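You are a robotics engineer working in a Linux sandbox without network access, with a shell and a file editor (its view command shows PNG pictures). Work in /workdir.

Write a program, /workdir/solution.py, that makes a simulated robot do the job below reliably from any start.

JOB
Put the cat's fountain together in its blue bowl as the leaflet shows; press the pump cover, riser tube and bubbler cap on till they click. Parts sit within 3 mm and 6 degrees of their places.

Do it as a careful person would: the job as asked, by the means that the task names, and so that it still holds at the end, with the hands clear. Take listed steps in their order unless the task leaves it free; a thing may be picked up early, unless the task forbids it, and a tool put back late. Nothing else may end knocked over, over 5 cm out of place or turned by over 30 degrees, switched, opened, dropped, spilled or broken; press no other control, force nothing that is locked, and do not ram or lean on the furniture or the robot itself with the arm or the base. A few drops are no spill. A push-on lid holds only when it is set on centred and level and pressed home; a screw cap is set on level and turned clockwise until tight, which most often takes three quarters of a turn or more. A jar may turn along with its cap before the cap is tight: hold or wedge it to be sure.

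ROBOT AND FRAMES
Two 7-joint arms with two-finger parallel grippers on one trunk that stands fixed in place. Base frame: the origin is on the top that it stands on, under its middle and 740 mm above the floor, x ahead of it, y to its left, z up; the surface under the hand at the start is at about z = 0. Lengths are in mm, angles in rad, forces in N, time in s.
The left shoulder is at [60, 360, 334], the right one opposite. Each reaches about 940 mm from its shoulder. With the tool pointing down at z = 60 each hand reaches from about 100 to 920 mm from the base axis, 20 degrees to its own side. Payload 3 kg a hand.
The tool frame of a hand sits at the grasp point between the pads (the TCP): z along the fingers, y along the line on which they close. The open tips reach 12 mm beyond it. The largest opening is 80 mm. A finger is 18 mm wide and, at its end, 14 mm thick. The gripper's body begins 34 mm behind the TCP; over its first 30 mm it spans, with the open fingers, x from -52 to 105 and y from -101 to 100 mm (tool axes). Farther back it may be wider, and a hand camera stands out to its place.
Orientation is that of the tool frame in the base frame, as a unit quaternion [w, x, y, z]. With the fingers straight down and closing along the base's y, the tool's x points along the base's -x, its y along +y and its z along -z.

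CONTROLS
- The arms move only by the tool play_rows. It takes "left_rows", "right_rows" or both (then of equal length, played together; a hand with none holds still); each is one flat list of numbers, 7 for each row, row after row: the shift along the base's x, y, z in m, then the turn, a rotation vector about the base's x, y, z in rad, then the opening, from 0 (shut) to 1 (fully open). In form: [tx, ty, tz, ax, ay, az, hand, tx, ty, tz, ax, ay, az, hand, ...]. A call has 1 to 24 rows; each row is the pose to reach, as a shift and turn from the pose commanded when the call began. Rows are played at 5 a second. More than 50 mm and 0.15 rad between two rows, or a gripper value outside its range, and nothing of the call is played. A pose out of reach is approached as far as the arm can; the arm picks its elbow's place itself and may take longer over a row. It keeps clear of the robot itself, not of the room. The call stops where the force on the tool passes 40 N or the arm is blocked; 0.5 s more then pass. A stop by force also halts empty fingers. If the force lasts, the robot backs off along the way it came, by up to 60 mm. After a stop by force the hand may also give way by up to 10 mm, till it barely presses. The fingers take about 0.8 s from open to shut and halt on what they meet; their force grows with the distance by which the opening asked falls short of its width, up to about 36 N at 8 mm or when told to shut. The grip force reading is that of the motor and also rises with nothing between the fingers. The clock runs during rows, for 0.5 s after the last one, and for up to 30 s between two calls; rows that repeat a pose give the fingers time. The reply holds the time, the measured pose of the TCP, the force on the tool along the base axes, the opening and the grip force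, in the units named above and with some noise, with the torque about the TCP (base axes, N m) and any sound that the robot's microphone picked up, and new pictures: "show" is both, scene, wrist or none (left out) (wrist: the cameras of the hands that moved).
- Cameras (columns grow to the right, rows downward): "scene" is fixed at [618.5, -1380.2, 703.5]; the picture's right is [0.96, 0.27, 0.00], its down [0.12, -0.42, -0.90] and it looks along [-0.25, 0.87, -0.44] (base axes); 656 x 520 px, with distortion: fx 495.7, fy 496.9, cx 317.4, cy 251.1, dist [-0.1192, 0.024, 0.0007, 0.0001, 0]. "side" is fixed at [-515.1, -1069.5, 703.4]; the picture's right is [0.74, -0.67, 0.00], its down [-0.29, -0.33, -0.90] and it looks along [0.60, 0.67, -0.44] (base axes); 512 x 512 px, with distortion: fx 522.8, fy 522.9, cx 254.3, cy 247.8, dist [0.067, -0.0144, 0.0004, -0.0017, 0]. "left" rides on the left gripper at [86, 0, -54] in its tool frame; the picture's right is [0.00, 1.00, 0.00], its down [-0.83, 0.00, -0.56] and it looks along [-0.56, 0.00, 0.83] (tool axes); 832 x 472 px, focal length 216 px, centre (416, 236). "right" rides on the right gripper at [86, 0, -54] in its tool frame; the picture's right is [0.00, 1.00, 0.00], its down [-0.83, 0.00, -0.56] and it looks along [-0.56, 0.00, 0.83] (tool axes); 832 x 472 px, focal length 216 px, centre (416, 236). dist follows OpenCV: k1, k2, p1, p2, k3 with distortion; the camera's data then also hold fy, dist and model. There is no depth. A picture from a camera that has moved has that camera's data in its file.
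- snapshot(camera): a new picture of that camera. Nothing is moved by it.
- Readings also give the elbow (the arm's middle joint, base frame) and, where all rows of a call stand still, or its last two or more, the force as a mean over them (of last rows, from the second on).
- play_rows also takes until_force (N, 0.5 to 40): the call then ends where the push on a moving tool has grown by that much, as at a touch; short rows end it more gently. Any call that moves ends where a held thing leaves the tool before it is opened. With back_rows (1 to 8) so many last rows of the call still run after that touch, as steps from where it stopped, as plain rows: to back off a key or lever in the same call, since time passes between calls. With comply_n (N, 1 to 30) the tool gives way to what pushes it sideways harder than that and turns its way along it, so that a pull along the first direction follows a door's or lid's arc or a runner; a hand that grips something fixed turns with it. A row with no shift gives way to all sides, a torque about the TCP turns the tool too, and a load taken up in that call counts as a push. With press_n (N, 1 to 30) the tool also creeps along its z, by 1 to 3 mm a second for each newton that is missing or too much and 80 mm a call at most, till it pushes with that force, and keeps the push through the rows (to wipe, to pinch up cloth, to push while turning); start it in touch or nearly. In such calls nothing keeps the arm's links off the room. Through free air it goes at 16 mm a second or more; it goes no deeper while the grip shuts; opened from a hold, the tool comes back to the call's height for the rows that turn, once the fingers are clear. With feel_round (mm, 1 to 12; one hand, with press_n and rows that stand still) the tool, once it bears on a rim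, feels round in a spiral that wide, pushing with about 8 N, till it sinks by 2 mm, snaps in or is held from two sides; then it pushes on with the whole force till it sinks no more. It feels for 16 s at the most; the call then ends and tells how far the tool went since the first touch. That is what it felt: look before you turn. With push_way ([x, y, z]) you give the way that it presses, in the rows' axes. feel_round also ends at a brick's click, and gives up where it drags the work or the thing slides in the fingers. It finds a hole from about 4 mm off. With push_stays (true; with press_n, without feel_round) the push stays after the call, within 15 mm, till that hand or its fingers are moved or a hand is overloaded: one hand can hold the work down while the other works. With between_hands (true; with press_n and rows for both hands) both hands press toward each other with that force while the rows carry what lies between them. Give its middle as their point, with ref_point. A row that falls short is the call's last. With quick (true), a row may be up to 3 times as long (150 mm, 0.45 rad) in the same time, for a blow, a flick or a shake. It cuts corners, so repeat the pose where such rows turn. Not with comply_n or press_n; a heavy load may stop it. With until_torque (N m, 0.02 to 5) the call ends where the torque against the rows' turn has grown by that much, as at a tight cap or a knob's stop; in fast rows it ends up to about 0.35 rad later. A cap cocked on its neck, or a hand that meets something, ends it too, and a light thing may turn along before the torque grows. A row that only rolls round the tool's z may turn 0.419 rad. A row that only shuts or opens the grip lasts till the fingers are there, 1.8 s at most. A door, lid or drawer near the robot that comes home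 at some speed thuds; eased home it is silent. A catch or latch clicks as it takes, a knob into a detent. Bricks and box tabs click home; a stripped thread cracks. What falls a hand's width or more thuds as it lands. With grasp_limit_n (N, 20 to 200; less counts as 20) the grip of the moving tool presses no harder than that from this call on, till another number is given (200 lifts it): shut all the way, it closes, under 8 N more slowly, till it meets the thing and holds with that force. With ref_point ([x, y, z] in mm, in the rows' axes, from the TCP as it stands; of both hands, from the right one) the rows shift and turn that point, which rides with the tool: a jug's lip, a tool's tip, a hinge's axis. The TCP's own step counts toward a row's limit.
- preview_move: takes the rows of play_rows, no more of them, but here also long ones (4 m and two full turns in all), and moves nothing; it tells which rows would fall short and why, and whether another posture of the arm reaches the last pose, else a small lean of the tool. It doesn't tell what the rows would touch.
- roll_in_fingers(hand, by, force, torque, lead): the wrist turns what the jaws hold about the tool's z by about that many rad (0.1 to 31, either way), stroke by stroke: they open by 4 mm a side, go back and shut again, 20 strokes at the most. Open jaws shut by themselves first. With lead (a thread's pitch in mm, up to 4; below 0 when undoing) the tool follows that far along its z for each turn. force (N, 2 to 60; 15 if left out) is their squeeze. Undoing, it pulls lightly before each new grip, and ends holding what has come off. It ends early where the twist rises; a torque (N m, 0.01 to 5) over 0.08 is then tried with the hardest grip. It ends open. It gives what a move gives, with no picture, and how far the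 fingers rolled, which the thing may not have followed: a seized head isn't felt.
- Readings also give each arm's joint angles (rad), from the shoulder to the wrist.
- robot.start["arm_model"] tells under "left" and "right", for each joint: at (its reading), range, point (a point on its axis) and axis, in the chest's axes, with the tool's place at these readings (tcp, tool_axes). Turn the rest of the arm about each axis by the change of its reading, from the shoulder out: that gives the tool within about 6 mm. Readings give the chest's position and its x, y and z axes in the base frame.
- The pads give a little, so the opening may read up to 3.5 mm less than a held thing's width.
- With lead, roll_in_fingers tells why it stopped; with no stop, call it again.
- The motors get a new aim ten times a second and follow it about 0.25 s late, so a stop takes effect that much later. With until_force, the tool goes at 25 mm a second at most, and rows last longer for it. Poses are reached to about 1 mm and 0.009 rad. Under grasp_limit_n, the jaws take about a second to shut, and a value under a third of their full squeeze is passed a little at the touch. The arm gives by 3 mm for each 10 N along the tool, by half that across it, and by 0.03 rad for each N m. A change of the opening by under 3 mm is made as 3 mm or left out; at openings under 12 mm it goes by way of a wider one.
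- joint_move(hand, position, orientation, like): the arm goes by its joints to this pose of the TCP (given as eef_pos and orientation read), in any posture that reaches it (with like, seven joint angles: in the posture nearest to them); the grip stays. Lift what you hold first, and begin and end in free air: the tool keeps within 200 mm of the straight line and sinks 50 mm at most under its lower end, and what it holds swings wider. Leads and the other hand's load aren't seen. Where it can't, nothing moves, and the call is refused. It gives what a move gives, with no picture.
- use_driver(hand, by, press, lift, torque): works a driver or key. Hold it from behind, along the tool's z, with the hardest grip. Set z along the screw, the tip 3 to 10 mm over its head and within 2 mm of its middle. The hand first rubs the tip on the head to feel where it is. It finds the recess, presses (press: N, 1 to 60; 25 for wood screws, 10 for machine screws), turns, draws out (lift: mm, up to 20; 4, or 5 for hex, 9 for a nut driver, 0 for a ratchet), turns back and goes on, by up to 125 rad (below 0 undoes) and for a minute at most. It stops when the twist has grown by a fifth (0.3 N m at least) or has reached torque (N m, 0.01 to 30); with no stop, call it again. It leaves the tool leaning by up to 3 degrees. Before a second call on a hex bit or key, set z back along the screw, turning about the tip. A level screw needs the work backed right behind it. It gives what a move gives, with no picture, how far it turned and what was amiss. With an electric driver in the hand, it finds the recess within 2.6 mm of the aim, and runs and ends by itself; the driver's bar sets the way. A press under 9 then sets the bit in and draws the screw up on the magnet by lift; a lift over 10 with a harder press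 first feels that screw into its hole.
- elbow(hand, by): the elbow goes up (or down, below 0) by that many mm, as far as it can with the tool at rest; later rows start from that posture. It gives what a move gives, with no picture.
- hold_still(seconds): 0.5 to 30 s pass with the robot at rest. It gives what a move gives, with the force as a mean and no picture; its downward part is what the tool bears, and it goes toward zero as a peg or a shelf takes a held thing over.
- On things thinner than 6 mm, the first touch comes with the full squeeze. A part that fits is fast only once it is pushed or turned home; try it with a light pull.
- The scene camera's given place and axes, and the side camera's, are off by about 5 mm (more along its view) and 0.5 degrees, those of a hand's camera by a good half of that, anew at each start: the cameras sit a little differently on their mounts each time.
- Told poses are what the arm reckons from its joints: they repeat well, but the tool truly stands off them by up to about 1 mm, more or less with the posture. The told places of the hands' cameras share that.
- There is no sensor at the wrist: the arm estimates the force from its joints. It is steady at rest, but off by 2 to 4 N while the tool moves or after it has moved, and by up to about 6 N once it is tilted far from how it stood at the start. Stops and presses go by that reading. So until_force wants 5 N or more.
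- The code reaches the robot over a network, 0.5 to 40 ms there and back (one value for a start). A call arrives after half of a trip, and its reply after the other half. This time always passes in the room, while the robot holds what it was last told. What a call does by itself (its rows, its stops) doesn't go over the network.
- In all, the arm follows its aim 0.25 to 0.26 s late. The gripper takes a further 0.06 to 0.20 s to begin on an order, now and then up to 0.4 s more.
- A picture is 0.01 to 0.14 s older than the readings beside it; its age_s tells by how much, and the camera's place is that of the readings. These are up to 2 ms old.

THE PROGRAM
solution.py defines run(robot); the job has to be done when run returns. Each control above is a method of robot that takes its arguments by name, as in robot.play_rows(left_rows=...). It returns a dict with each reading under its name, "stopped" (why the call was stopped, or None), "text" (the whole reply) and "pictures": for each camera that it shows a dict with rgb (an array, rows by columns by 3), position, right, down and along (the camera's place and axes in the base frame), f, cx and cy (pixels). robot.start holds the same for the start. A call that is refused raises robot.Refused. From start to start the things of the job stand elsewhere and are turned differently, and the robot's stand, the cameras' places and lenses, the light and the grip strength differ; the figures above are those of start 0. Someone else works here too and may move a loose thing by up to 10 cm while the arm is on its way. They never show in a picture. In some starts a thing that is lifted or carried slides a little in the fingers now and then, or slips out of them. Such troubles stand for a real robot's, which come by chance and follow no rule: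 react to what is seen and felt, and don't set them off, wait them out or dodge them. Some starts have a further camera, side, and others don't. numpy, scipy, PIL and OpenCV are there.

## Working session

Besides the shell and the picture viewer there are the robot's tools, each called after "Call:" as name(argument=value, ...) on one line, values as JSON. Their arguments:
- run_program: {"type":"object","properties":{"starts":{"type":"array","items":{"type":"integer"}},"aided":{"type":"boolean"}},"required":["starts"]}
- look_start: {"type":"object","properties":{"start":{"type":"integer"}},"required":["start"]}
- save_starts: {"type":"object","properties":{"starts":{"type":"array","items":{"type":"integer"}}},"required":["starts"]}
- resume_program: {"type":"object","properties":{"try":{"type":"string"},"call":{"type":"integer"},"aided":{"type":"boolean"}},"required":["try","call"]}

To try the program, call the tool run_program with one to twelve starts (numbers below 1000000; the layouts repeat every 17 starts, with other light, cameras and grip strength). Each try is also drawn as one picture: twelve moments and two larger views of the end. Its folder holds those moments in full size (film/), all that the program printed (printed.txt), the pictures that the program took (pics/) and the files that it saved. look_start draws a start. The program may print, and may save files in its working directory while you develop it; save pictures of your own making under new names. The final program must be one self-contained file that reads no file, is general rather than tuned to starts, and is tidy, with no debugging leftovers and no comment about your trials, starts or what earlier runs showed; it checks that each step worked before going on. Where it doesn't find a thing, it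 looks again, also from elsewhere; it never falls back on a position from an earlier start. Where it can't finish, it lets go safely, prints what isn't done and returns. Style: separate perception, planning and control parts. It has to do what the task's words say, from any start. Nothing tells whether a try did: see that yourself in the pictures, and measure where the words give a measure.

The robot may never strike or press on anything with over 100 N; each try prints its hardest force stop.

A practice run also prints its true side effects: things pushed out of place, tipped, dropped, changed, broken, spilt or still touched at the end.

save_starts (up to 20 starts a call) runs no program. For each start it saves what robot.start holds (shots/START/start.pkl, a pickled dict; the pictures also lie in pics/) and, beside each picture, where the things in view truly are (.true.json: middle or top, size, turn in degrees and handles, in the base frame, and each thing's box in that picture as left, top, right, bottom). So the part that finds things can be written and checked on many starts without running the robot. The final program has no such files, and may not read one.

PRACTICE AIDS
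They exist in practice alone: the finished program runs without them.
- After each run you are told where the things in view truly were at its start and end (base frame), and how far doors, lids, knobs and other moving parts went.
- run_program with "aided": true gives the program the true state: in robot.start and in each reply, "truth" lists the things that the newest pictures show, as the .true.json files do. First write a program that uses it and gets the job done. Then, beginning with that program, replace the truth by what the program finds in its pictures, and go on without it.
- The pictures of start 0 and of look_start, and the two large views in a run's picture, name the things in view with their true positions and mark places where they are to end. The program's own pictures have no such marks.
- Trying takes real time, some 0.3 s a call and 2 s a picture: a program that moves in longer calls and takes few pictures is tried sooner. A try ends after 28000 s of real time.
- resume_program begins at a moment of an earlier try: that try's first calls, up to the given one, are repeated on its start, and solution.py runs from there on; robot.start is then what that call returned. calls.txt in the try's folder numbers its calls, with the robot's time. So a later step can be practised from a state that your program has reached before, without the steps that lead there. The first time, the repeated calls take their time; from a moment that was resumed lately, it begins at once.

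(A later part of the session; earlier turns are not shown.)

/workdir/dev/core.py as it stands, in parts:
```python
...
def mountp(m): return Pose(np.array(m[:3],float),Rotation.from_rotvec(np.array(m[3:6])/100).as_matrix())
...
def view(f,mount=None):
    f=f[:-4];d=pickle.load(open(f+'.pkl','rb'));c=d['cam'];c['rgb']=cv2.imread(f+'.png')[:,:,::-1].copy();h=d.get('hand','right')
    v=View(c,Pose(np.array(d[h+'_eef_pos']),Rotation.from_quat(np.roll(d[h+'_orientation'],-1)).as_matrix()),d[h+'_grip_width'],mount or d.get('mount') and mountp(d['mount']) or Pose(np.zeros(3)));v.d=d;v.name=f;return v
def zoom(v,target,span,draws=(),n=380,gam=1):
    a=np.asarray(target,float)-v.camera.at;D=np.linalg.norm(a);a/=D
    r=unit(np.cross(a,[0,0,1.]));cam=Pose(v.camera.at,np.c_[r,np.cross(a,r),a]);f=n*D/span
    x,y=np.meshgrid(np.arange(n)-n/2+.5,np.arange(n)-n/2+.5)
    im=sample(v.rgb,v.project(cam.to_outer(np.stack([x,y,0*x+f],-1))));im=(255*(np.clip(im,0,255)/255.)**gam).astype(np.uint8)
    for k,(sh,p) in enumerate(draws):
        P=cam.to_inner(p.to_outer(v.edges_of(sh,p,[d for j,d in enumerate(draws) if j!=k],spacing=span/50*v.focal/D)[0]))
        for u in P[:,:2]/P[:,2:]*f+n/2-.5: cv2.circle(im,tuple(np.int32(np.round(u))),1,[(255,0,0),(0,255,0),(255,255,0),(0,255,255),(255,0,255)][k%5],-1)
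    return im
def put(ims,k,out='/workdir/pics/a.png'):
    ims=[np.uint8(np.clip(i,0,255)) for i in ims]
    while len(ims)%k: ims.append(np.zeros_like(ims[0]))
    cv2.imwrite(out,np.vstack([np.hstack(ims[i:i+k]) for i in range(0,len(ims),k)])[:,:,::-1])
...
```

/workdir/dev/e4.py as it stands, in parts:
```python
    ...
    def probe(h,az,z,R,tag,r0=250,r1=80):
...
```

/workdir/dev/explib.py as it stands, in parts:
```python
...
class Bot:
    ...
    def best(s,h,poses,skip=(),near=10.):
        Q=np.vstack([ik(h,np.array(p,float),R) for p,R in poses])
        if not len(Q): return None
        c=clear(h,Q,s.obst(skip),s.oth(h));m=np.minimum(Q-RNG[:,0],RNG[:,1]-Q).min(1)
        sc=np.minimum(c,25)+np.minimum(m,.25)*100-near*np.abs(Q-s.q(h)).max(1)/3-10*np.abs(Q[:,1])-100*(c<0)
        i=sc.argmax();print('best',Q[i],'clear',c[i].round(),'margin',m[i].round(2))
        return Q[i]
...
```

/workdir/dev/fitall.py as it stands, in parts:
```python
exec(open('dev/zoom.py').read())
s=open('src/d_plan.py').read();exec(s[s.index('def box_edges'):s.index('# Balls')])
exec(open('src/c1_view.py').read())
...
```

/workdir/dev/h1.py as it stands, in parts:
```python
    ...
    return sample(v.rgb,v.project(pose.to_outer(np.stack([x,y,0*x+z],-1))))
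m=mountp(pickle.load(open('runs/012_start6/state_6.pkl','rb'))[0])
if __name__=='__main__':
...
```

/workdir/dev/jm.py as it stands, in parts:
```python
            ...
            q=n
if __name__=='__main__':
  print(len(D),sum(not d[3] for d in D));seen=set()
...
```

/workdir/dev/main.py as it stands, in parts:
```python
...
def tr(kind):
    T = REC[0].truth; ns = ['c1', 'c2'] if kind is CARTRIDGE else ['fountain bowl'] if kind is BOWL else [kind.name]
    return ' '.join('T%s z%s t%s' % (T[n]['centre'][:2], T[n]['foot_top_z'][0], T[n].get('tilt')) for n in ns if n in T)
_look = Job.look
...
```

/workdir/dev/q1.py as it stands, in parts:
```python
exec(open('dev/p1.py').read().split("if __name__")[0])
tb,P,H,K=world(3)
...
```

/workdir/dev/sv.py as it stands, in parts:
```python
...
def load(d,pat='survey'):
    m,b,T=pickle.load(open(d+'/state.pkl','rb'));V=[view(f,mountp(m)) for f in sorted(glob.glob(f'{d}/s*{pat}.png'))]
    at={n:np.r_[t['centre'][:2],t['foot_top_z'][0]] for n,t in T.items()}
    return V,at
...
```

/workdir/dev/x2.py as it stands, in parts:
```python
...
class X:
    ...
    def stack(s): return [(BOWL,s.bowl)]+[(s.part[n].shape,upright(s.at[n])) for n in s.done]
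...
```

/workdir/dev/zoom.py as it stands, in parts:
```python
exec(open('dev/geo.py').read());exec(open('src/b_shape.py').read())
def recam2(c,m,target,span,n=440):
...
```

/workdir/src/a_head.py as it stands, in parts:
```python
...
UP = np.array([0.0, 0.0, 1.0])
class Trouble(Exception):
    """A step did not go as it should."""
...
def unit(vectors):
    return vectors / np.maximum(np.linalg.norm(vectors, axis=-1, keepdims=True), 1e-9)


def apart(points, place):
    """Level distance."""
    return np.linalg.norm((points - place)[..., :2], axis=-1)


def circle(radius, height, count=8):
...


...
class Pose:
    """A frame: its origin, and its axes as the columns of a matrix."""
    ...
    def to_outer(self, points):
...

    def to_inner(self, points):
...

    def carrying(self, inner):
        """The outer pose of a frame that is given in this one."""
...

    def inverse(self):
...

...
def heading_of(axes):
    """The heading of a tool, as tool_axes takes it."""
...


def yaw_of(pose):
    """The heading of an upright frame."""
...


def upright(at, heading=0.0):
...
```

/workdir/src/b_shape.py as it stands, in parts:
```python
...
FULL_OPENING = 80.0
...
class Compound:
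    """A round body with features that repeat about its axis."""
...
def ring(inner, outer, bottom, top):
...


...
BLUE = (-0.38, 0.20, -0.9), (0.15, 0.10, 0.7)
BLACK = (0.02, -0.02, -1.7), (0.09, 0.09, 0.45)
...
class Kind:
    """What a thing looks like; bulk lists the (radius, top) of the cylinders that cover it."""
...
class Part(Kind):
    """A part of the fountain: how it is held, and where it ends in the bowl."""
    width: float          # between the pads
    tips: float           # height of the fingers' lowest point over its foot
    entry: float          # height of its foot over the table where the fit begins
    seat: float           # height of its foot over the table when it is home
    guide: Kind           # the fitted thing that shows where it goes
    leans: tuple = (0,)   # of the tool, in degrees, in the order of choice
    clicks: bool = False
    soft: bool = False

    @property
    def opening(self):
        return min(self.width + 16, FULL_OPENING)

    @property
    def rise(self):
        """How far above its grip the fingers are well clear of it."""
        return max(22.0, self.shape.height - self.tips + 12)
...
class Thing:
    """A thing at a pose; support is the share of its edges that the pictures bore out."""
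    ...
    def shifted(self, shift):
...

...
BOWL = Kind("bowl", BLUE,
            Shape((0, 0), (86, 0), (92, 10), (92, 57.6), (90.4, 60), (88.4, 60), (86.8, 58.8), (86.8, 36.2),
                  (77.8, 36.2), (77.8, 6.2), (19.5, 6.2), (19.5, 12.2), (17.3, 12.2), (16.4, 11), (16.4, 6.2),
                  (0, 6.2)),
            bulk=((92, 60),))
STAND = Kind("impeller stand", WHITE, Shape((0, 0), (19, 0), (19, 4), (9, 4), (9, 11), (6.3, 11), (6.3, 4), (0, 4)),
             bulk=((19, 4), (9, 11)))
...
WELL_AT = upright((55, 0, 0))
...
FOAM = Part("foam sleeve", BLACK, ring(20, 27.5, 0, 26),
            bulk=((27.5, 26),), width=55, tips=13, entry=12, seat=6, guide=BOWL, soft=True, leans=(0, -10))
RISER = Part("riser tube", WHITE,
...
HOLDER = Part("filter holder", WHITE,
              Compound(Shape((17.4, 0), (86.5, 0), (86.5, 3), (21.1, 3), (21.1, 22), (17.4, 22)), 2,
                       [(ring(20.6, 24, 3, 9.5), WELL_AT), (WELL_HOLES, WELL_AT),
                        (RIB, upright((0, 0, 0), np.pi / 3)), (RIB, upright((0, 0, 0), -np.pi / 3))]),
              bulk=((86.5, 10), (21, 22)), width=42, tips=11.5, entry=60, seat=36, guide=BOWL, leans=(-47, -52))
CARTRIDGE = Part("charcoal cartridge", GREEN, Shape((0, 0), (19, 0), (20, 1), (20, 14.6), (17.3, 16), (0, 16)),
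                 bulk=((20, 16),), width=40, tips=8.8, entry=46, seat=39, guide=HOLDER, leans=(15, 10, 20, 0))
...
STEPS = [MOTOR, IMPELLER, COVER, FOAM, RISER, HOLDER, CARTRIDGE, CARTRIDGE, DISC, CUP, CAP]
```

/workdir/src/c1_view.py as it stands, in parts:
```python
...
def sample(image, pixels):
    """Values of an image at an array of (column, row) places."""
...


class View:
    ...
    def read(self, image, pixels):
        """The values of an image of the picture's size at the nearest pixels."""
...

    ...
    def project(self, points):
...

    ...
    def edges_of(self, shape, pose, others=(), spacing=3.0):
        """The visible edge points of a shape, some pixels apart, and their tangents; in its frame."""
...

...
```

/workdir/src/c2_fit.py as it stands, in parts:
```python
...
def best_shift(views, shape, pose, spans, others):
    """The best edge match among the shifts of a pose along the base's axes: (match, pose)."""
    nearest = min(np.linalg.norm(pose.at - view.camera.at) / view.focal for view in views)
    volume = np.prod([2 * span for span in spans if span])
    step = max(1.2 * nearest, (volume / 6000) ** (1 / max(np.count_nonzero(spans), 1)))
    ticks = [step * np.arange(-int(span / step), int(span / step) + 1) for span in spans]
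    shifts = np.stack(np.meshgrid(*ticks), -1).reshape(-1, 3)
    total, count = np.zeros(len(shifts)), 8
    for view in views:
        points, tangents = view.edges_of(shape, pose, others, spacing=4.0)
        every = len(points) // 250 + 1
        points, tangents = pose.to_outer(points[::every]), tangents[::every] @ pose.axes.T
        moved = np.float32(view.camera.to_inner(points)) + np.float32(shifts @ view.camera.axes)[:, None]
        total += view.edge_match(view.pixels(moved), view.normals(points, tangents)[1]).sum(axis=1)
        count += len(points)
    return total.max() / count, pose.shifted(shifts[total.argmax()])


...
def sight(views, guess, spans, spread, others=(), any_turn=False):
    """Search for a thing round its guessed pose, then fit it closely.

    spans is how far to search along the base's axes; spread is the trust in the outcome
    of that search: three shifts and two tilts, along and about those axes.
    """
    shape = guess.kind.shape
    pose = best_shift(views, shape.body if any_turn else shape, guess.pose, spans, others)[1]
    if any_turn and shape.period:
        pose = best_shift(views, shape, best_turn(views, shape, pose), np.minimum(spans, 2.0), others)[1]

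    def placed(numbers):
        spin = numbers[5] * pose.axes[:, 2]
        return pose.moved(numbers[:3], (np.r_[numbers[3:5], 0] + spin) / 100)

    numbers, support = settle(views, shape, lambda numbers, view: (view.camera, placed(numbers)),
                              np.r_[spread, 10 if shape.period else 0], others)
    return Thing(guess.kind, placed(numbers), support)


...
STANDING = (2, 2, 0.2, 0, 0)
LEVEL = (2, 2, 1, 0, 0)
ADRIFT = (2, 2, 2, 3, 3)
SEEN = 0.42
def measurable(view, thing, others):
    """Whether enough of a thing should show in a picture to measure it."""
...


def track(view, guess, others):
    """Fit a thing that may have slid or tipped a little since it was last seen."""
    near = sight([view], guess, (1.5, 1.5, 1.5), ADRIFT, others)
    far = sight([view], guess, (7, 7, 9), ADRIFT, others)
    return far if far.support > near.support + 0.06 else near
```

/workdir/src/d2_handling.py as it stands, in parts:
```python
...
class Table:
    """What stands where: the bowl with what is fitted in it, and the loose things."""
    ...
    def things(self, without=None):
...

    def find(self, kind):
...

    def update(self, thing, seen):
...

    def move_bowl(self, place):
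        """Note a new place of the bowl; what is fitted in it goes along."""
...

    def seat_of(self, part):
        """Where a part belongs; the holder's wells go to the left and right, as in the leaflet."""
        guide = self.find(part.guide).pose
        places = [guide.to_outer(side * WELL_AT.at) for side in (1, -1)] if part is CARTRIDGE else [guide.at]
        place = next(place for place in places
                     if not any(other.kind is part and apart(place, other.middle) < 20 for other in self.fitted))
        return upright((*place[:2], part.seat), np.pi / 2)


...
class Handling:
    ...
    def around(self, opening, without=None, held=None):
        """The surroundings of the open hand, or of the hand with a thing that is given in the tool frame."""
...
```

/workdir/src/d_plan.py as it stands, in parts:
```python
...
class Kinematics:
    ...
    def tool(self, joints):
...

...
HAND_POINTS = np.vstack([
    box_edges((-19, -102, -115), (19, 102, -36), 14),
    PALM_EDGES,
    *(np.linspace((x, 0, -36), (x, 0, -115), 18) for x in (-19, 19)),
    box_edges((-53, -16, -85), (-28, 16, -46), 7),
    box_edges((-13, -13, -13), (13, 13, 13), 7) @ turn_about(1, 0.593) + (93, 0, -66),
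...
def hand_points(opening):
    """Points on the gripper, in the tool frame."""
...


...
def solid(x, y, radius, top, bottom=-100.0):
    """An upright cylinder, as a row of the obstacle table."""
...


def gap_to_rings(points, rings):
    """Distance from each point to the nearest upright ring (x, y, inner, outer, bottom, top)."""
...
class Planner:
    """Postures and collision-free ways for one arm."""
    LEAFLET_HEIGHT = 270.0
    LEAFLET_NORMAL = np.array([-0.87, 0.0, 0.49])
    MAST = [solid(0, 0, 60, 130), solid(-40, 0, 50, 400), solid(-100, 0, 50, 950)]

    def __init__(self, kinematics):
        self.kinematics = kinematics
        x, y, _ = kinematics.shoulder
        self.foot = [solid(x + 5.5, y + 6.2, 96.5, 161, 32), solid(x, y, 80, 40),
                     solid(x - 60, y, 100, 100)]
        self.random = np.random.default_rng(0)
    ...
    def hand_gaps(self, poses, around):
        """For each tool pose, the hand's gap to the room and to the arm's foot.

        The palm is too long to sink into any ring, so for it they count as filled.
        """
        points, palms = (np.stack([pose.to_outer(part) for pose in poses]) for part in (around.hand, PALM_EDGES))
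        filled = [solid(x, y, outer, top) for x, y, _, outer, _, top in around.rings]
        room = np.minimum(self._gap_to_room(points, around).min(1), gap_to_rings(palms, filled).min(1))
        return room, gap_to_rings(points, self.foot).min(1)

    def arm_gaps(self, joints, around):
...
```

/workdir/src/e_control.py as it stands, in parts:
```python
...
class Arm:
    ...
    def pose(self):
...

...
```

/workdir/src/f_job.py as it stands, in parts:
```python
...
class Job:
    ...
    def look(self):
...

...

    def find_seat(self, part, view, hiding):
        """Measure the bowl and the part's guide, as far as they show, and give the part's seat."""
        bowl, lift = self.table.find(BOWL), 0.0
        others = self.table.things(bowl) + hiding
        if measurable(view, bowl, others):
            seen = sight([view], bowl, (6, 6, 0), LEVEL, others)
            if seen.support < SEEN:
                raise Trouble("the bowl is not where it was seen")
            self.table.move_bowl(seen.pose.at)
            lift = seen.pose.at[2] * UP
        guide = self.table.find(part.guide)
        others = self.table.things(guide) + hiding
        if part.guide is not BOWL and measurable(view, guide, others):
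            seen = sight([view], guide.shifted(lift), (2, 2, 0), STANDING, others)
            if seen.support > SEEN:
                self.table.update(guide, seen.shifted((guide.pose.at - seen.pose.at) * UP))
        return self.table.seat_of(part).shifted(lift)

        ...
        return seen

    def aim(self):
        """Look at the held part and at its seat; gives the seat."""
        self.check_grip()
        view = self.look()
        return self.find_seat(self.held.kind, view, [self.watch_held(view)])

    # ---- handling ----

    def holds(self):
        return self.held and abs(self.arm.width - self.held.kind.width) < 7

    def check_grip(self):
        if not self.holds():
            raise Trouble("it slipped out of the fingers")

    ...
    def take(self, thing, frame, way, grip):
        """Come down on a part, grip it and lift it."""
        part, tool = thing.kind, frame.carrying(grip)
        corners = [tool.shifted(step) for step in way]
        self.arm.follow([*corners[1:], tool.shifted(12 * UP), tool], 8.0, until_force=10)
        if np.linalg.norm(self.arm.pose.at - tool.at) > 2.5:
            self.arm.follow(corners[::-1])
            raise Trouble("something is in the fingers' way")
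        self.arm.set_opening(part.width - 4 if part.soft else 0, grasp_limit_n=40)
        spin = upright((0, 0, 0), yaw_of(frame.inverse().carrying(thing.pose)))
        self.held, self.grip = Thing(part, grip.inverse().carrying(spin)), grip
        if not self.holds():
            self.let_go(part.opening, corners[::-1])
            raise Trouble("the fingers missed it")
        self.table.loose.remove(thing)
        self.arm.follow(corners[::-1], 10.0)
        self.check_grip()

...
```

```bash
cd /workdir && cat > dev/q2.py <<'EOF'
exec(open('dev/core.py').read())
D=pickle.load(open('runs/007_start13/probe.pkl','rb'))
H=hand_points(80);nb=len(HAND_POINTS);foot=[solid(5.5,6.2,96.5,161,32)]
out=[]
for tag,az,z,R,k,r,why,sh,sr,t in D:
    if 'body' not in why or k<=1 or sr>0.01 or z>75: continue
    e=np.array([np.cos(np.radians(az)),np.sin(np.radians(az)),0]);p=e*(r+sh)+[0,0,z]
    g=gap_to_rings(H@R.T+p,foot);i=g.argmin();out.append((g[i],g[:nb].min(),g[nb:].min(),*H[i],*(H[i]@R.T+p)))
out=np.array(out);f=out[:,2]<out[:,1]
print(len(out),f.sum());print('body',np.percentile(out[~f,0],[0,10,25,50,75,90,100]));print('finger',np.percentile(out[f,0],[0,10,25,50,75,90,100]))
for o in out[f][np.argsort(out[f,0])][::max(1,f.sum()//30)]: print(o)
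print();
for o in out[~f][np.argsort(out[~f,0])][::max(1,(~f).sum()//25)]: print(o)
EOF
python3 dev/q2.py
```

```text
404 120
body [-5.24 -1.84 -1.43 -0.82 -0.22  0.15 14.81]
finger [-0.81 -0.27  0.5   1.04  1.5   1.85  2.94]
[ -0.81  -0.65  -0.81 -10.   -66.   -14.    66.67  79.78  37.04]
[-0.48 14.66 -0.48  9.   54.    5.33 32.58 98.32 32.64]
[-0.37  8.09 -0.37  9.   54.    5.33 96.79 33.88 32.37]
[ -0.27  28.15  -0.27   9.   -54.    11.    24.33 -88.17  32.51]
[ -0.03   2.18  -0.03   9.   -54.    11.   -22.06 -84.98  32.03]
[  0.06  11.07   0.06   9.   -54.     5.33  91.15  50.79  33.61]
[  0.23   2.52   0.23  -9.    54.     5.33  98.73 -19.59  33.89]
[  0.44   3.31   0.44   9.    40.    -6.    85.87 -48.    32.36]
[  0.64  12.08   0.64   9.   -54.     5.33  92.6  -36.81  33.05]
[ 0.71 18.    0.71  9.   54.   11.   74.35 71.36 31.29]
[ 0.76  1.68  0.76 -9.   54.   11.   68.7  80.12 63.96]
[  0.82  16.01   0.82   9.    54.    11.    75.81 -61.08  36.9 ]
[  0.86   2.53   0.86  10.   -58.5  -14.   100.35  -0.73  31.14]
[  0.91   9.48   0.91   9.   -40.    11.   102.74   0.41  66.98]
[  0.96  23.92   0.96   9.    54.    11.    70.36 -66.54  43.22]
[  1.04  10.99   1.04   9.   -54.     5.33  47.54  90.47  30.96]
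[  1.11  12.16   1.11   9.    54.    11.   102.09  -7.88  70.95]
[ 1.17 25.92  1.17  9.   54.   11.   62.1  85.79 68.38]
[  1.27   6.13   1.27   9.   -54.    11.    61.22 -74.14  39.56]
[  1.35  33.04   1.35   9.   -54.    11.    99.79  32.38  34.25]
[  1.4   25.03   1.4    9.   -54.    11.    96.53 -29.85  72.19]
[  1.45   9.44   1.45   9.    54.    11.   101.15 -14.9   34.7 ]
[  1.48  33.54   1.48   9.   -54.    11.    81.84 -55.22  71.28]
[  1.55  28.66   1.55   9.    54.    11.    59.26 -75.8   47.06]
[  1.67   8.46   1.67   9.    54.    11.    85.85 -50.2   41.68]
[  1.74   9.45   1.74   9.   -40.    11.    95.38  45.85  42.51]
[  1.77  18.55   1.77   9.   -40.    11.    61.51  86.94  34.38]
[ 1.9  28.56  1.9   9.   40.   11.   71.72 78.97 74.94]
[  1.96  36.65   1.96   9.   -47.    11.   103.86  10.65  76.07]
[  2.02  27.74   2.02   9.    54.    11.   103.65  -2.33  40.12]

[ -5.24  -5.24   3.48  19.   102.   -36.    85.14  50.76  70.07]
[ -2.19  -2.19   0.11 -19.   -93.32 -36.    87.88 -39.72  54.77]
[ -1.97  -1.97   4.16  96.52  13.   -47.95  86.26  55.33 124.07]
[ -1.81  -1.81   1.45  96.52 -13.   -47.95  74.5  -58.64 127.56]
[ -1.69  -1.69  51.88 111.05 -13.   -69.52  20.11  99.88 132.85]
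[ -1.57  -1.57   3.05  96.52  13.   -47.95  86.31  56.   147.07]
[ -1.47  -1.47  30.01  96.52  13.   -47.95  40.49 -82.16 124.06]
[ -1.36  -1.36  12.75  96.52 -13.   -47.95  27.08  98.86 119.45]
[ -1.25  -1.25  26.89  96.52 -13.   -47.95  96.88  33.08 138.1 ]
[ -1.15  -1.15  20.45 111.05  13.   -69.52  99.69  21.   143.36]
[ -1.09  -1.09   7.45  96.52  13.   -47.95  99.88  20.18 124.34]
[ -1.01  -1.01  35.83 111.05 -13.   -69.52 100.94   3.28 144.99]
[ -0.92  -0.92   5.08  96.52 -13.   -47.95  81.37  64.33 145.03]
[ -0.8   -0.8   11.11 -53.    16.   -46.    52.21 -77.32 129.93]
[ -0.73  -0.73   3.48  96.52 -13.   -47.95  99.61  23.94 126.52]
[ -0.63  -0.63  19.29 -53.    16.   -46.    70.66 -64.12  91.12]
[ -0.53  -0.53  34.28 -53.    16.   -46.    96.23 -25.07  82.66]
[ -0.44  -0.44  19.35 -53.    16.   -46.    74.27 -60.87  89.28]
[ -0.34  -0.34  30.5  -53.    16.   -46.    82.1   64.33 119.07]
[ -0.27  -0.27  31.21 -53.     3.2  -46.    99.16 -15.9   82.4 ]
[ -0.17  -0.17   5.75 -53.   -16.   -46.    17.44 -89.38  78.77]
[ -0.1   -0.1   32.6  -53.    16.   -46.    69.89 -65.54 121.42]
[  0.01   0.01  37.67 -53.   -16.   -46.    71.32  76.78 119.69]
[  0.11   0.11  35.85 -53.   -16.   -46.    95.1   42.31  72.44]
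[  0.3    0.3   39.87 -53.    16.   -46.    31.91  99.33  87.08]
[   2.66    2.66   18.21  -19.   -102.    -36.     82.34   68.88   88.97]
```

```bash
cd /workdir && ls runs/019_start0 | grep -e disc | grep png | head -5; python3 - <<'EOF'
exec(open('dev/core.py').read())
fs=['runs/019_start6/s195_aim_disc.png']+sorted(glob.glob('runs/019_start0/s*aim_disc.png'))+sorted(glob.glob('runs/019_start0/s*check_seated_disc.png'))
put([cv2.imread(f)[:,:,::-1] for f in fs],2)
EOF
```

```text
s188_fetch_disc.png
s194_aim_disc.png
s196_aim_disc.png
s201_check_seated_disc.png
s205_look_from_disc.png
```

View /workdir/pics/a.png

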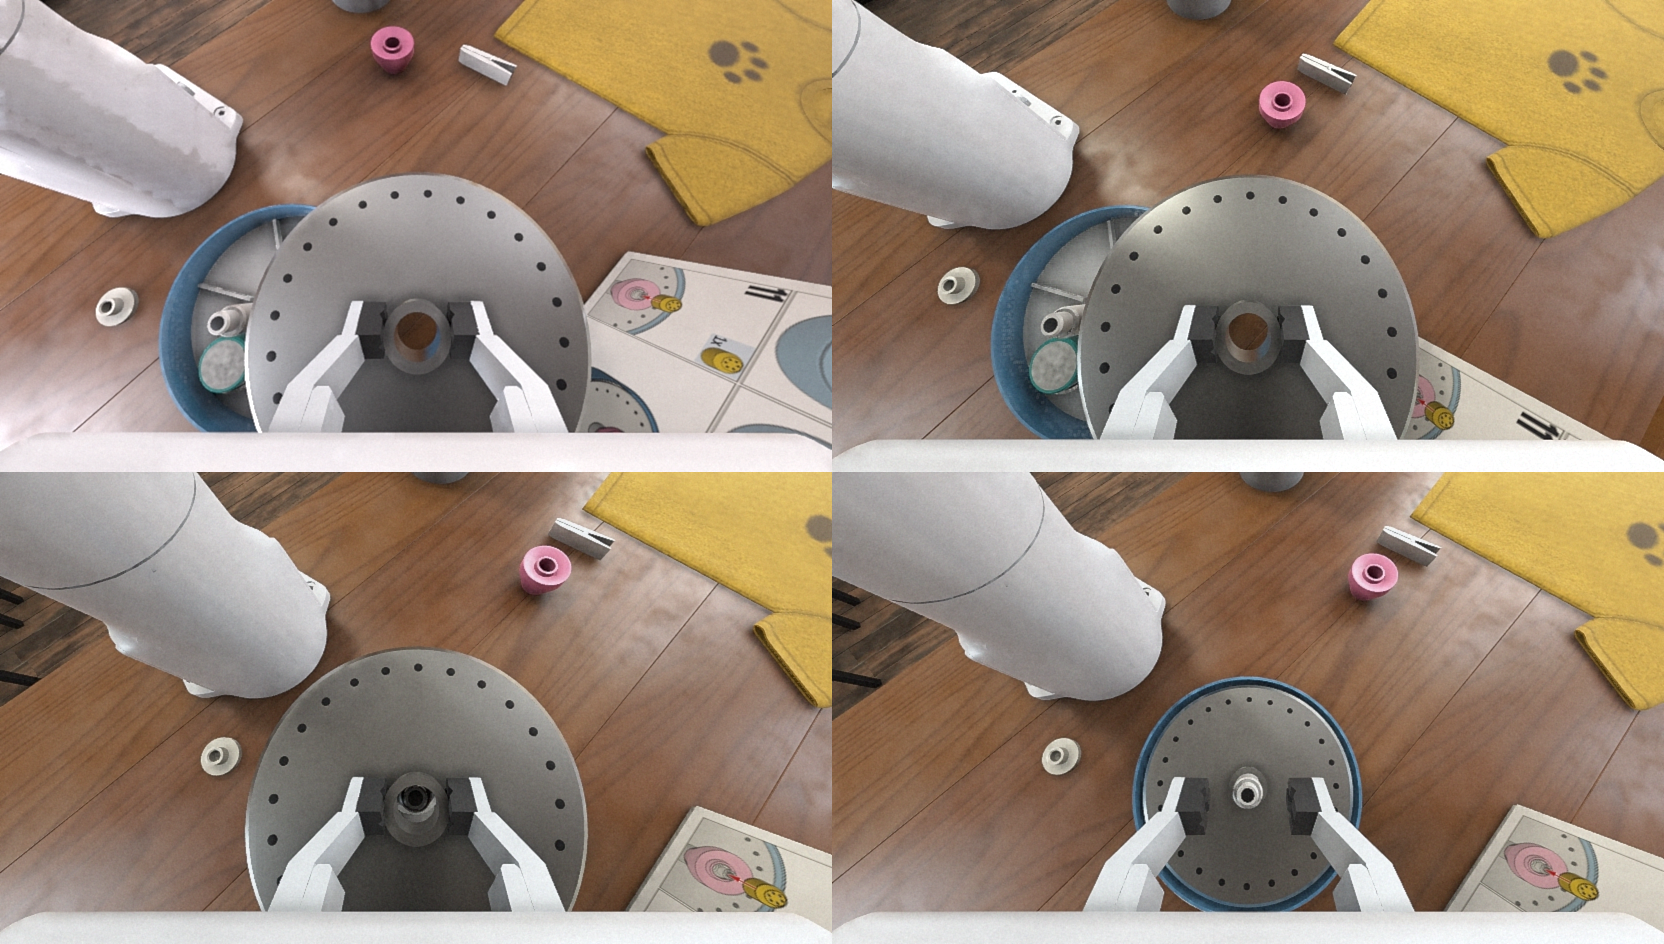

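```bash
cd /workdir && cat > dev/g9.py <<'EOF'
exec(open('dev/core.py').read())
KN={p.name:p for p in [BOWL,STAND]+STEPS}
class Group:
    period=0.0
    def __init__(s,members):
        s.members=members;s.body=s;s.radius=92;s.height=max(p.at[2]+sh.height for sh,p in members)
    def contains(s,points): return np.any([sh.body.contains(p.to_inner(points)) for sh,p in s.members],axis=0)
    edges=Compound.edges
for d in sys.argv[1:]:
  for f in sorted(glob.glob(d+'/s*aim*.png')+glob.glob(d+'/s*check_seated*.png')):
    v=view(f);T=[Thing(KN[n],mountp(m)) for n,m in v.d['things']];b=T[0]
    fit=[t for t in T if apart(t.pose.at,b.pose.at)<70];loose=[t for t in T if t not in fit]
    if len(fit)<5: continue
    hid=[]
    if v.d['held']: hid=[Thing(KN[v.d['held'][0]],v.tool.carrying(mountp(v.d['held'][1])))]
    else:
        k=STEPS[len(fit)-1];tb=Table(500,fit,loose);hid=[Thing(k,tb.seat_of(k))]
    G=Thing(Kind('g',BLUE,Group([(t.kind.shape,b.pose.inverse().carrying(t.pose)) for t in fit]),()),b.pose)
    tr=[t for t in v.d['truth'] if 'bowl' in t['name'] and 'size' in t]
    t0=time.time();n=len(v.edges_of(G.kind.shape,G.pose,loose+hid,2.0)[0]);g=sight([v],G,(6,6,0),LEVEL,loose+hid);t1=time.time()
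    o=[t for t in T if t is not b]+hid;nb=len(v.edges_of(BOWL.shape,b.pose,o,2.0)[0])
    s1=sight([v],b,(6,6,0),LEVEL,o);s2=sight([v],b,(0.1,0.1,0),LEVEL,o)
    print(f.split('/')[-1][:-4].ljust(28),tr and tr[0]['centre'][:2],'G',n,g.pose.at.round(1),round(g.support,2),'%.1fs'%(t1-t0),'| B',nb,s1.pose.at.round(1),round(s1.support,2),s2.pose.at.round(1),round(s2.support,2))
EOF
python3 dev/g9.py runs/019_start0 runs/019_start6
```

```text
s109_aim_tube                [295.0, -346.0] G 1186 [ 294.4 -346.3    0.1] 0.69 0.4s | B 717 [ 294.4 -346.4    0.2] 0.65 [ 294.4 -346.4    0.2] 0.65
s111_aim_tube                [295.0, -346.0] G 1106 [ 294.3 -346.3    0. ] 0.74 0.4s | B 678 [ 294.3 -346.3    0. ] 0.67 [ 294.3 -346.3    0. ] 0.67
s117_check_seated_tube       [295.0, -346.0] G 1093 [ 294.4 -346.5    0. ] 0.73 0.4s | B 730 [ 294.4 -346.5    0.1] 0.68 [ 294.4 -346.5    0.1] 0.68
s131_aim_holder              [295.0, -346.0] G 416 [ 294.2 -346.6    0.1] 0.64 0.4s | B 339 [ 293.8 -346.8   -0.2] 0.6 [ 293.9 -346.7   -0.1] 0.6
s133_aim_holder              [295.0, -346.0] G 365 [ 294.  -346.2    1.3] 0.68 0.5s | B 35 [ 294.9 -345.4    0.6] 0.75 [ 293.6 -345.9    0.4] 0.55
s138_check_seated_holder     [295.0, -346.0] G 605 [ 293.8 -346.4    0. ] 0.7 0.4s | B 342 [ 293.9 -346.4    0. ] 0.7 [ 293.9 -346.4    0. ] 0.7
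s154_aim_cartridge           [295.0, -346.0] G 1150 [ 294.5 -346.6   -0.5] 0.55 1.1s | B 408 [ 294.5 -346.6   -0.5] 0.61 [ 294.5 -346.6   -0.5] 0.61
s156_aim_cartridge           [295.0, -346.0] G 923 [ 294.7 -346.6   -0.1] 0.59 1.1s | B 411 [ 294.7 -346.6   -0.1] 0.65 [ 294.7 -346.6   -0.1] 0.65
s161_check_seated_cartridge  [295.0, -346.0] G 1318 [ 294.6 -346.6   -0.2] 0.55 1.1s | B 407 [ 294.6 -346.6   -0.1] 0.6 [ 294.6 -346.6   -0.1] 0.6
s175_aim_cartridge           [295.0, -346.0] G 1057 [ 294.1 -346.5   -0.2] 0.59 1.2s | B 410 [ 294.2 -346.5   -0.2] 0.63 [ 294.2 -346.5   -0.2] 0.63
s177_aim_cartridge           [295.0, -346.0] G 962 [ 294.4 -346.1   -0.4] 0.62 1.2s | B 408 [ 294.5 -346.1   -0.3] 0.61 [ 294.5 -346.1   -0.3] 0.61
s182_check_seated_cartridge  [295.0, -346.0] G 1224 [ 294.4 -346.4   -0.3] 0.63 1.2s | B 410 [ 294.4 -346.4   -0.3] 0.65 [ 294.4 -346.4   -0.3] 0.65
s194_aim_disc                [295.0, -346.0] G 542 [ 294.2 -347.2    0.2] 0.59 1.0s | B 173 [ 292.4 -349.3    0.1] 0.49 [ 294.  -347.     0.2] 0.68
s196_aim_disc                [295.0, -346.0] G 96 [ 292.3 -349.1   -0. ] 0.61 0.9s | B 0 [ 287.2 -354.5    0. ] 0.0 [ 292.4 -349.3    0. ] 0.0
s201_check_seated_disc       [295.0, -346.0] G 424 [ 294.  -346.9   -0.2] 0.63 1.0s | B 283 [ 294.2 -346.9   -0.2] 0.74 [ 293.3 -349.3   -0.3] 0.54
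s110_aim_tube                [311.0, -349.0] G 1193 [ 310.9 -348.     0.3] 0.72 0.4s | B 728 [ 310.9 -348.1    0.2] 0.67 [ 310.9 -348.1    0.2] 0.67
s112_aim_tube                [311.0, -349.0] G 1107 [ 310.6 -347.9   -0. ] 0.71 0.5s | B 665 [ 310.6 -347.9   -0. ] 0.66 [ 310.6 -347.9   -0. ] 0.66
s119_check_seated_tube       [311.0, -349.0] G 1098 [ 310.8 -348.1    0.1] 0.69 0.5s | B 742 [ 310.8 -348.     0.1] 0.65 [ 310.8 -348.     0.1] 0.65
s133_aim_holder              [311.0, -349.0] G 413 [ 310.2 -348.5    0.1] 0.65 0.5s | B 338 [ 310.4 -348.3    0.3] 0.63 [ 310.7 -348.2    0.5] 0.64
s135_aim_holder              [311.0, -349.0] G 390 [ 310.6 -348.7    0.3] 0.66 0.6s | B 58 [ 310.  -349.7   -0.1] 0.38 [ 310.4 -347.9   -0.1] 0.43
s140_check_seated_holder     [311.0, -349.0] G 581 [ 310.4 -348.5    0. ] 0.62 0.5s | B 337 [ 310.8 -348.3    0. ] 0.64 [ 310.8 -348.3    0. ] 0.64
s154_aim_cartridge           [311.0, -349.0] G 1176 [ 310.1 -348.2   -0.2] 0.53 1.2s | B 404 [ 310.1 -348.2   -0.1] 0.64 [ 310.1 -348.2   -0.1] 0.64
s156_aim_cartridge           [311.0, -349.0] G 936 [ 310.3 -348.4   -0.4] 0.5 0.9s | B 392 [ 310.3 -348.4   -0.4] 0.62 [ 310.3 -348.4   -0.4] 0.62
s161_check_seated_cartridge  [311.0, -349.0] G 1314 [ 310.  -348.2   -0.3] 0.49 1.1s | B 408 [ 310.1 -348.2   -0.3] 0.61 [ 310.1 -348.2   -0.3] 0.62
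s175_aim_cartridge           [311.0, -349.0] G 1147 [ 311.3 -348.8    0.2] 0.55 1.3s | B 402 [ 311.4 -348.8    0.2] 0.62 [ 311.4 -348.8    0.2] 0.62
s177_aim_cartridge           [311.0, -349.0] G 899 [ 311.2 -348.8    0.1] 0.59 1.2s | B 403 [ 311.2 -348.8    0.2] 0.65 [ 311.2 -348.8    0.2] 0.65
s182_check_seated_cartridge  [311.0, -349.0] G 1244 [ 311.  -348.8    0.3] 0.56 1.3s | B 402 [ 311.1 -348.8    0.3] 0.65 [ 311.1 -348.8    0.3] 0.65
s195_aim_disc                [311.0, -349.0] G 531 [ 308.  -350.9   -0.9] 0.38 1.2s | B 181 [ 307.6 -349.2   -0.1] 0.38 [ 310.5 -349.     0.5] 0.66
```

```bash
cd /workdir && cat > dev/g10.py <<'EOF'
exec(open('dev/core.py').read())
KN={p.name:p for p in [BOWL,STAND]+STEPS}
def zoom(v,target,span,draws=(),n=380,gam=1):
    a=np.asarray(target,float)-v.camera.at;D=np.linalg.norm(a);a/=D
    r=unit(np.cross(a,[0,0,1.]));cam=Pose(v.camera.at,np.c_[r,np.cross(a,r),a]);f=n*D/span
    x,y=np.meshgrid(np.arange(n)-n/2+.5,np.arange(n)-n/2+.5)
    im=sample(v.rgb,v.project(cam.to_outer(np.stack([x,y,0*x+f],-1))));im=(255*(np.clip(im,0,255)/255.)**gam).astype(np.uint8)
    for k,t in enumerate(draws):
        P=cam.to_inner(t.pose.to_outer(v.edges_of(t.kind.shape,t.pose,[d for d in draws if d is not t],spacing=span/50*v.focal/D)[0]))
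        for u in P[:,:2]/P[:,2:]*f+n/2-.5: cv2.circle(im,tuple(np.int32(np.round(u))),1,[(255,0,0),(0,255,0),(255,255,0),(0,255,255),(255,0,255)][k%5],-1)
    return im
if __name__=='__main__':
  ims=[]
  for d in ['runs/019_start0','runs/019_start6']:
    f=sorted(glob.glob(d+'/s*aim_sleeve.png'))[0];v=view(f);t=Thing(FOAM,v.tool.carrying(mountp(v.d['held'][1])))
    print(v.opening,[ (x['centre'],x['size'],x['foot_top_z']) for x in v.d['truth'] if 'foam' in x['name'] and 'size' in x],t.pose.at)
    ims+=[zoom(v,t.middle,90,[],500,.6),zoom(v,t.middle,90,[t],500,.6)]
  put(ims,2)
EOF
python3 dev/g10.py; python3 - <<'EOF'
import re
s=open('/workdir/dev/core.py').read();g=open('/workdir/dev/g10.py').read()
new=g[g.index('def zoom'):g.index("if __name__")]
s=s[:s.index('def zoom')]+new+s[s.index('def put'):]+"KN={p.name:p for p in [BOWL,STAND]+STEPS}\n"
open('/workdir/dev/core.py','w').write(s)
EOF
```

```text
51.7 [([295.0, -347.0, 81.0], [55.0, 55.0, 26.0], [68.0, 94.0])] [ 294.84 -345.77   69.2 ]
51.1 [([311.0, -347.0, 81.0], [55.0, 55.0, 26.0], [68.0, 95.0])] [ 310.81 -347.24   68.7 ]
```

View /workdir/pics/a.png

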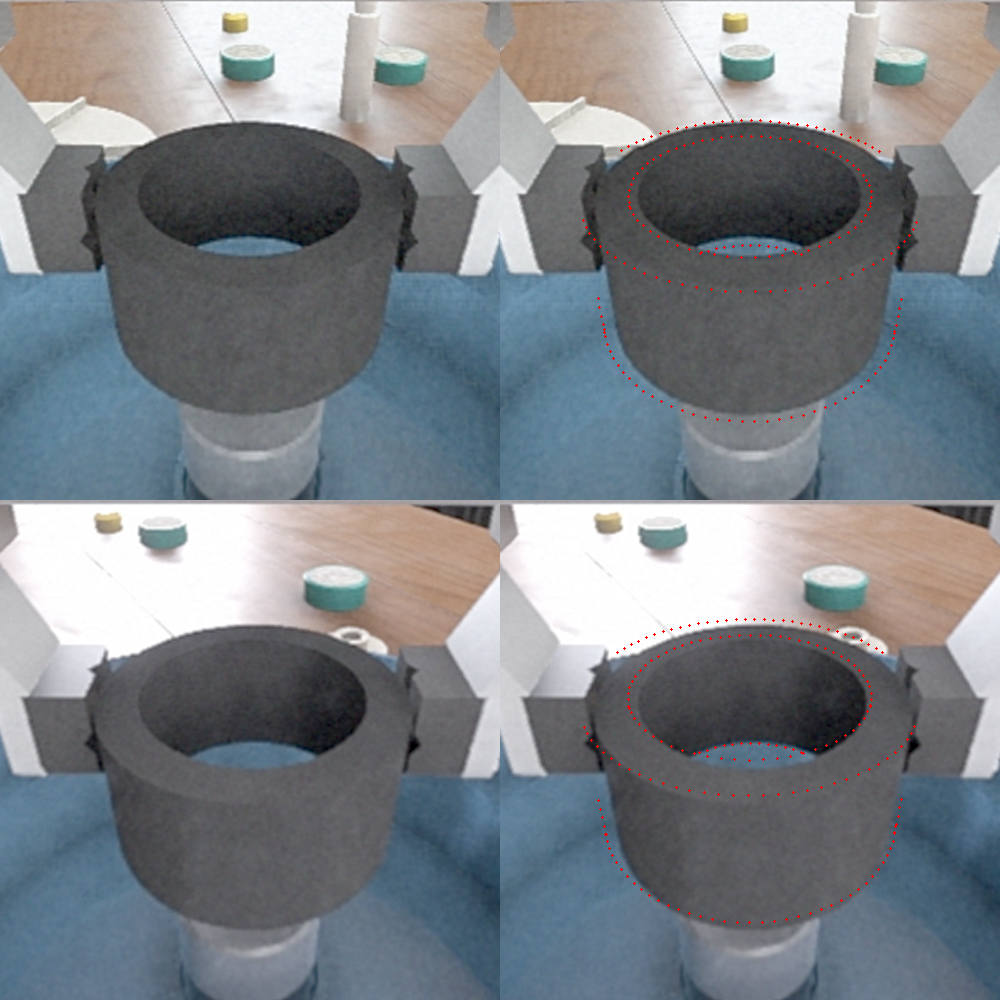

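```bash
cd /workdir && cat > dev/g11.py <<'EOF'
exec(open('dev/core.py').read())
class Squashed:
    period=0.0
    def __init__(s,shape,scale): s.shape,s.scale,s.body,s.radius,s.height=shape,np.array(scale),s,shape.radius,shape.height
    def contains(s,p): return s.shape.contains(p/s.scale)
    def edges(s,eye,sp):
        p,t=s.shape.edges(eye/s.scale,sp);return p*s.scale,t*s.scale
for d in ['runs/019_start0','runs/019_start6','runs/012_start6']:
  for f in sorted(glob.glob(d+'/s*aim_sleeve.png'))[:1]:
    v=view(f);p=v.tool.carrying(mountp(v.d['held'][1]));print(f,v.opening,'foam yaw in tool',np.degrees(yaw_of(p)-heading_of(v.tool.axes)))
    p=upright(p.at,heading_of(v.tool.axes))
    for sx in (0.92,0.96,1,1.04):
        print(sx,end=': ')
        for sy in (0.9,0.93,0.96,1):
            t=sight([v],Thing(Kind('f',BLACK,Squashed(FOAM.shape,(sx,sy,1)),()),p),(1.5,1.5,1.5),ADRIFT)
            print(p.to_inner(t.pose.at).round(1),round(t.support,2),end=' | ')
        print()
EOF
python3 dev/g11.py
```

```text
runs/019_start0/s093_aim_sleeve.png 51.7 foam yaw in tool 210.00009589918724
0.92: [-1.4  0.1  1.1] 0.75 | [ 0.7  0.1 -0. ] 0.64 | [ 3.3  0.1 -1.3] 0.61 | [ 1.3 -1.3 -0.9] 0.39 | 
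0.96: [-1.4  0.1  1. ] 0.64 | [ 1.   0.1 -0.3] 0.75 | [ 3.4  0.1 -1.6] 0.65 | [ 2.7  1.2 -1.2] 0.46 | 
1: [-1.5  0.1  0.8] 0.64 | [ 1.6  0.1 -0.7] 0.75 | [ 3.5  0.1 -1.8] 0.67 | [ 2.9 -1.1 -1.4] 0.47 | 
1.04: [-1.5  0.1  0.7] 0.6 | [ 1.5  0.1 -0.8] 0.64 | [ 4.   0.1 -2.1] 0.69 | [ 1.  -2.   1.8] 0.38 | 
runs/019_start6/s088_aim_sleeve.png 51.1 foam yaw in tool 179.9999323664924
0.92: [-1.6 -0.8  0.4] 0.38 | [-1.5 -0.6  0.1] 0.62 | [ 1.5 -0.5 -1.4] 0.56 | [ 3.4 -0.8 -2.4] 0.5 | 
0.96: [-3.7 -0.6  1.1] 0.69 | [-1.6 -0.6 -0.1] 0.67 | [ 1.2 -0.6 -1.5] 0.59 | [-0.3  0.4 -0.8] 0.37 | 
1: [-3.9 -0.6  1. ] 0.64 | [-1.2 -0.6 -0.5] 0.73 | [ 1.  -0.6 -1.7] 0.62 | [ 1.7 -1.3 -2.1] 0.49 | 
1.04: [-2.  -0.2 -0.1] 0.47 | [-0.8 -0.6 -0.8] 0.63 | [ 1.1 -0.6 -1.9] 0.71 | [ 2.4 -1.1 -2.6] 0.52 | 
```

```bash
cd /workdir && cat > dev/ed.py <<'EOF'
def sub(f, a, b):
    f = '/workdir/' + (f if '/' in f else 'src/' + f)
    s = open(f).read(); assert s.count(a) == 1, (f, a, s.count(a)); open(f, 'w').write(s.replace(a, b))
def between(f, a, z, b):
    f = '/workdir/' + (f if '/' in f else 'src/' + f)
    s = open(f).read(); assert s.count(a) == 1, (f, a, s.count(a)); i = s.index(a); j = s.index(z, i + 1) if z else len(s)
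    open(f, 'w').write(s[:i] + b + s[j:])
EOF
python3 - <<'EOF'
exec(open('dev/ed.py').read())
sub('d_plan.py', '''        return room, gap_to_rings(points, self.foot).min(1)
''', '''        return room, (gap_to_rings(points, self.foot) - self.FINGER_MARGIN * (around.hand[:, 2] > -30)).min(1)
''')
sub('d_plan.py', '''    LEAFLET_HEIGHT = 270.0
''', '''    FINGER_MARGIN = 1.9
    LEAFLET_HEIGHT = 270.0
''')
sub('b_shape.py', 'return min(self.width + 16, FULL_OPENING)', 'return self.width + 12')
sub('b_shape.py', '''    soft: bool = False
''', '''    squashed: Shape = None  # how a soft part looks in the fingers
''')
sub('b_shape.py', 'guide=BOWL, soft=True, leans=(0, -10))', 'guide=BOWL, leans=(0, -10),\n            squashed=ring(18.7, 25.7, 0, 26))')
between('c2_fit.py', 'def track(', None, '''def track(view, guess, others, spans=(7, 7, 9), spread=ADRIFT):
    """Fit a thing where it was last seen, unless it fits clearly better somewhere near."""
    near, far = (sight([view], guess, reach, spread, others) for reach in ((0, 0, 0), spans))
    return far if far.support > near.support + 0.06 else near
''')
between('f_job.py', '    def find_seat(', '    # ---- handling ----', '''    def watch_bowl(self, view, hiding):
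        """Measure the bowl, if enough of it shows; gives the height at which the table seems to be."""
        bowl = self.table.find(BOWL)
        others = self.table.things(bowl) + hiding
        if not measurable(view, bowl, others):
            return 0 * UP
        seen = track(view, bowl, others, (6, 6, 0), LEVEL)
        if seen.support < SEEN:
            raise Trouble("the bowl is not where it was seen")
        self.table.move_bowl(seen.pose.at)
        return seen.pose.at[2] * UP

    def watch_held(self, view):
        """Measure how the held part sits in the fingers; gives it in the base frame."""
        part = self.held.kind
        guess = Thing(replace(part, shape=part.squashed or part.shape), view.tool.carrying(self.held.pose))
        seen = track(view, guess, self.table.things())
        pose = seen.pose if seen.support > SEEN else guess.pose
        self.held = Thing(part, view.tool.inverse().carrying(pose))
        return Thing(part, pose)

    def aim(self):
        """Look at the held part, the bowl and the part's guide; gives the seat."""
        self.check_grip()
        part, view = self.held.kind, self.look()
        hiding = [self.watch_held(view)]
        lift = self.watch_bowl(view, hiding)
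        guide = self.table.find(part.guide)
        others = self.table.things(guide) + hiding
        if part.guide not in (BOWL, HOLDER) and measurable(view, guide, others):
            seen = sight([view], guide.shifted(lift), (0, 0, 0), STANDING, others)
            if seen.support > 0.5:
                self.table.update(guide, seen.shifted((guide.pose.at - seen.pose.at) * UP))
        return self.table.seat_of(part).shifted(lift)

''')
sub('c2_fit.py', '''    shape = guess.kind.shape
    pose = best_shift(views, shape.body if any_turn else shape, guess.pose, spans, others)[1]
''', '''    shape, pose = guess.kind.shape, guess.pose
    if any(spans):
        pose = best_shift(views, shape.body if any_turn else shape, pose, spans, others)
''')
sub('c2_fit.py', 'np.minimum(spans, 2.0), others)[1]', 'np.minimum(spans, 2.0), others)')
sub('c2_fit.py', '''    """The best edge match among the shifts of a pose along the base's axes: (match, pose)."""''', '''    """The pose, shifted along the base's axes to where the shape's edges match best."""''')
sub('c2_fit.py', "(1 / max(np.count_nonzero(spans), 1))", "(1 / np.count_nonzero(spans))")
sub('c2_fit.py', "    total, count = np.zeros(len(shifts)), 8\n", "    total = np.zeros(len(shifts))\n")
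sub('c2_fit.py', "        count += len(points)\n    return total.max() / count, pose.shifted", "    return pose.shifted")
sub('f_job.py', 'part.width - 4 if part.soft else 0', 'part.width - 4 if part.squashed else 0')
sub('d2_handling.py', '''        guide = self.find(part.guide).pose
        places = [guide.to_outer(side * WELL_AT.at) for side in (1, -1)] if part is CARTRIDGE else [guide.at]
''', '''        guide, bowl = self.find(part.guide).pose, self.find(BOWL).pose
        places = [bowl.at + side * guide.axes @ WELL_AT.at for side in (1, -1)] if part is CARTRIDGE else [guide.at]
''')
EOF
grep -n "best_shift" src/*.py dev/main.py; (python3 dev/p1.py 1 3 4 7 | cut -c1-300) & (python3 dev/p1.py 14 16 9 15 | cut -c1-300); wait
```

```text
src/c2_fit.py:8:def best_shift(views, shape, pose, spans, others):
src/c2_fit.py:76:        pose = best_shift(views, shape.body if any_turn else shape, pose, spans, others)
src/c2_fit.py:78:        pose = best_shift(views, shape, best_turn(views, shape, pose), np.minimum(spans, 2.0), others)
14 11 ['moto stage l-51 roll0 back1 gaps[7.1 1.3] d45 3s ', 'impe stage l38 roll10 back5 gaps[5.3 0.9] d70 3s ']
16 10 ['moto stage l33 roll8 back8 gaps[2.6 0.8] d100 3s ', 'impe stage l38 roll10 back6 gaps[4.8 0.8] d70 3s ']
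9 10 ['impe stage l-55 roll0 back2 gaps[7.2 0.8] d45 3s ', 'cove stage l-40 roll0 back0 gaps[8.  1.1] d25 3s ']
15 8 ['impe stage l32 roll0 back0 gaps[10.8 14. ] d70 4s ']
1 12 ['moto stage l37 roll0 back2 gaps[0.6 0.8] d100 3s ', 'impe stage l41 roll0 back0 gaps[7.8 1.7] d45 4s ']
3 11 ['moto stage l36 roll8 back5 gaps[4.1 0.8] d70 3s ', 'impe stage l-48 roll0 back0 gaps[15.9  1.9] d45 3s ']
4 8 ['impe stage l38 roll9 back4 gaps[7.1 0.8] d70 4s ']
7 12 ['moto stage l10 roll0 back3 gaps[13.3  1. ] d25 4s ', 'impe stage l18 roll0 back2 gaps[7.4 0.8] d45 3s ']
```

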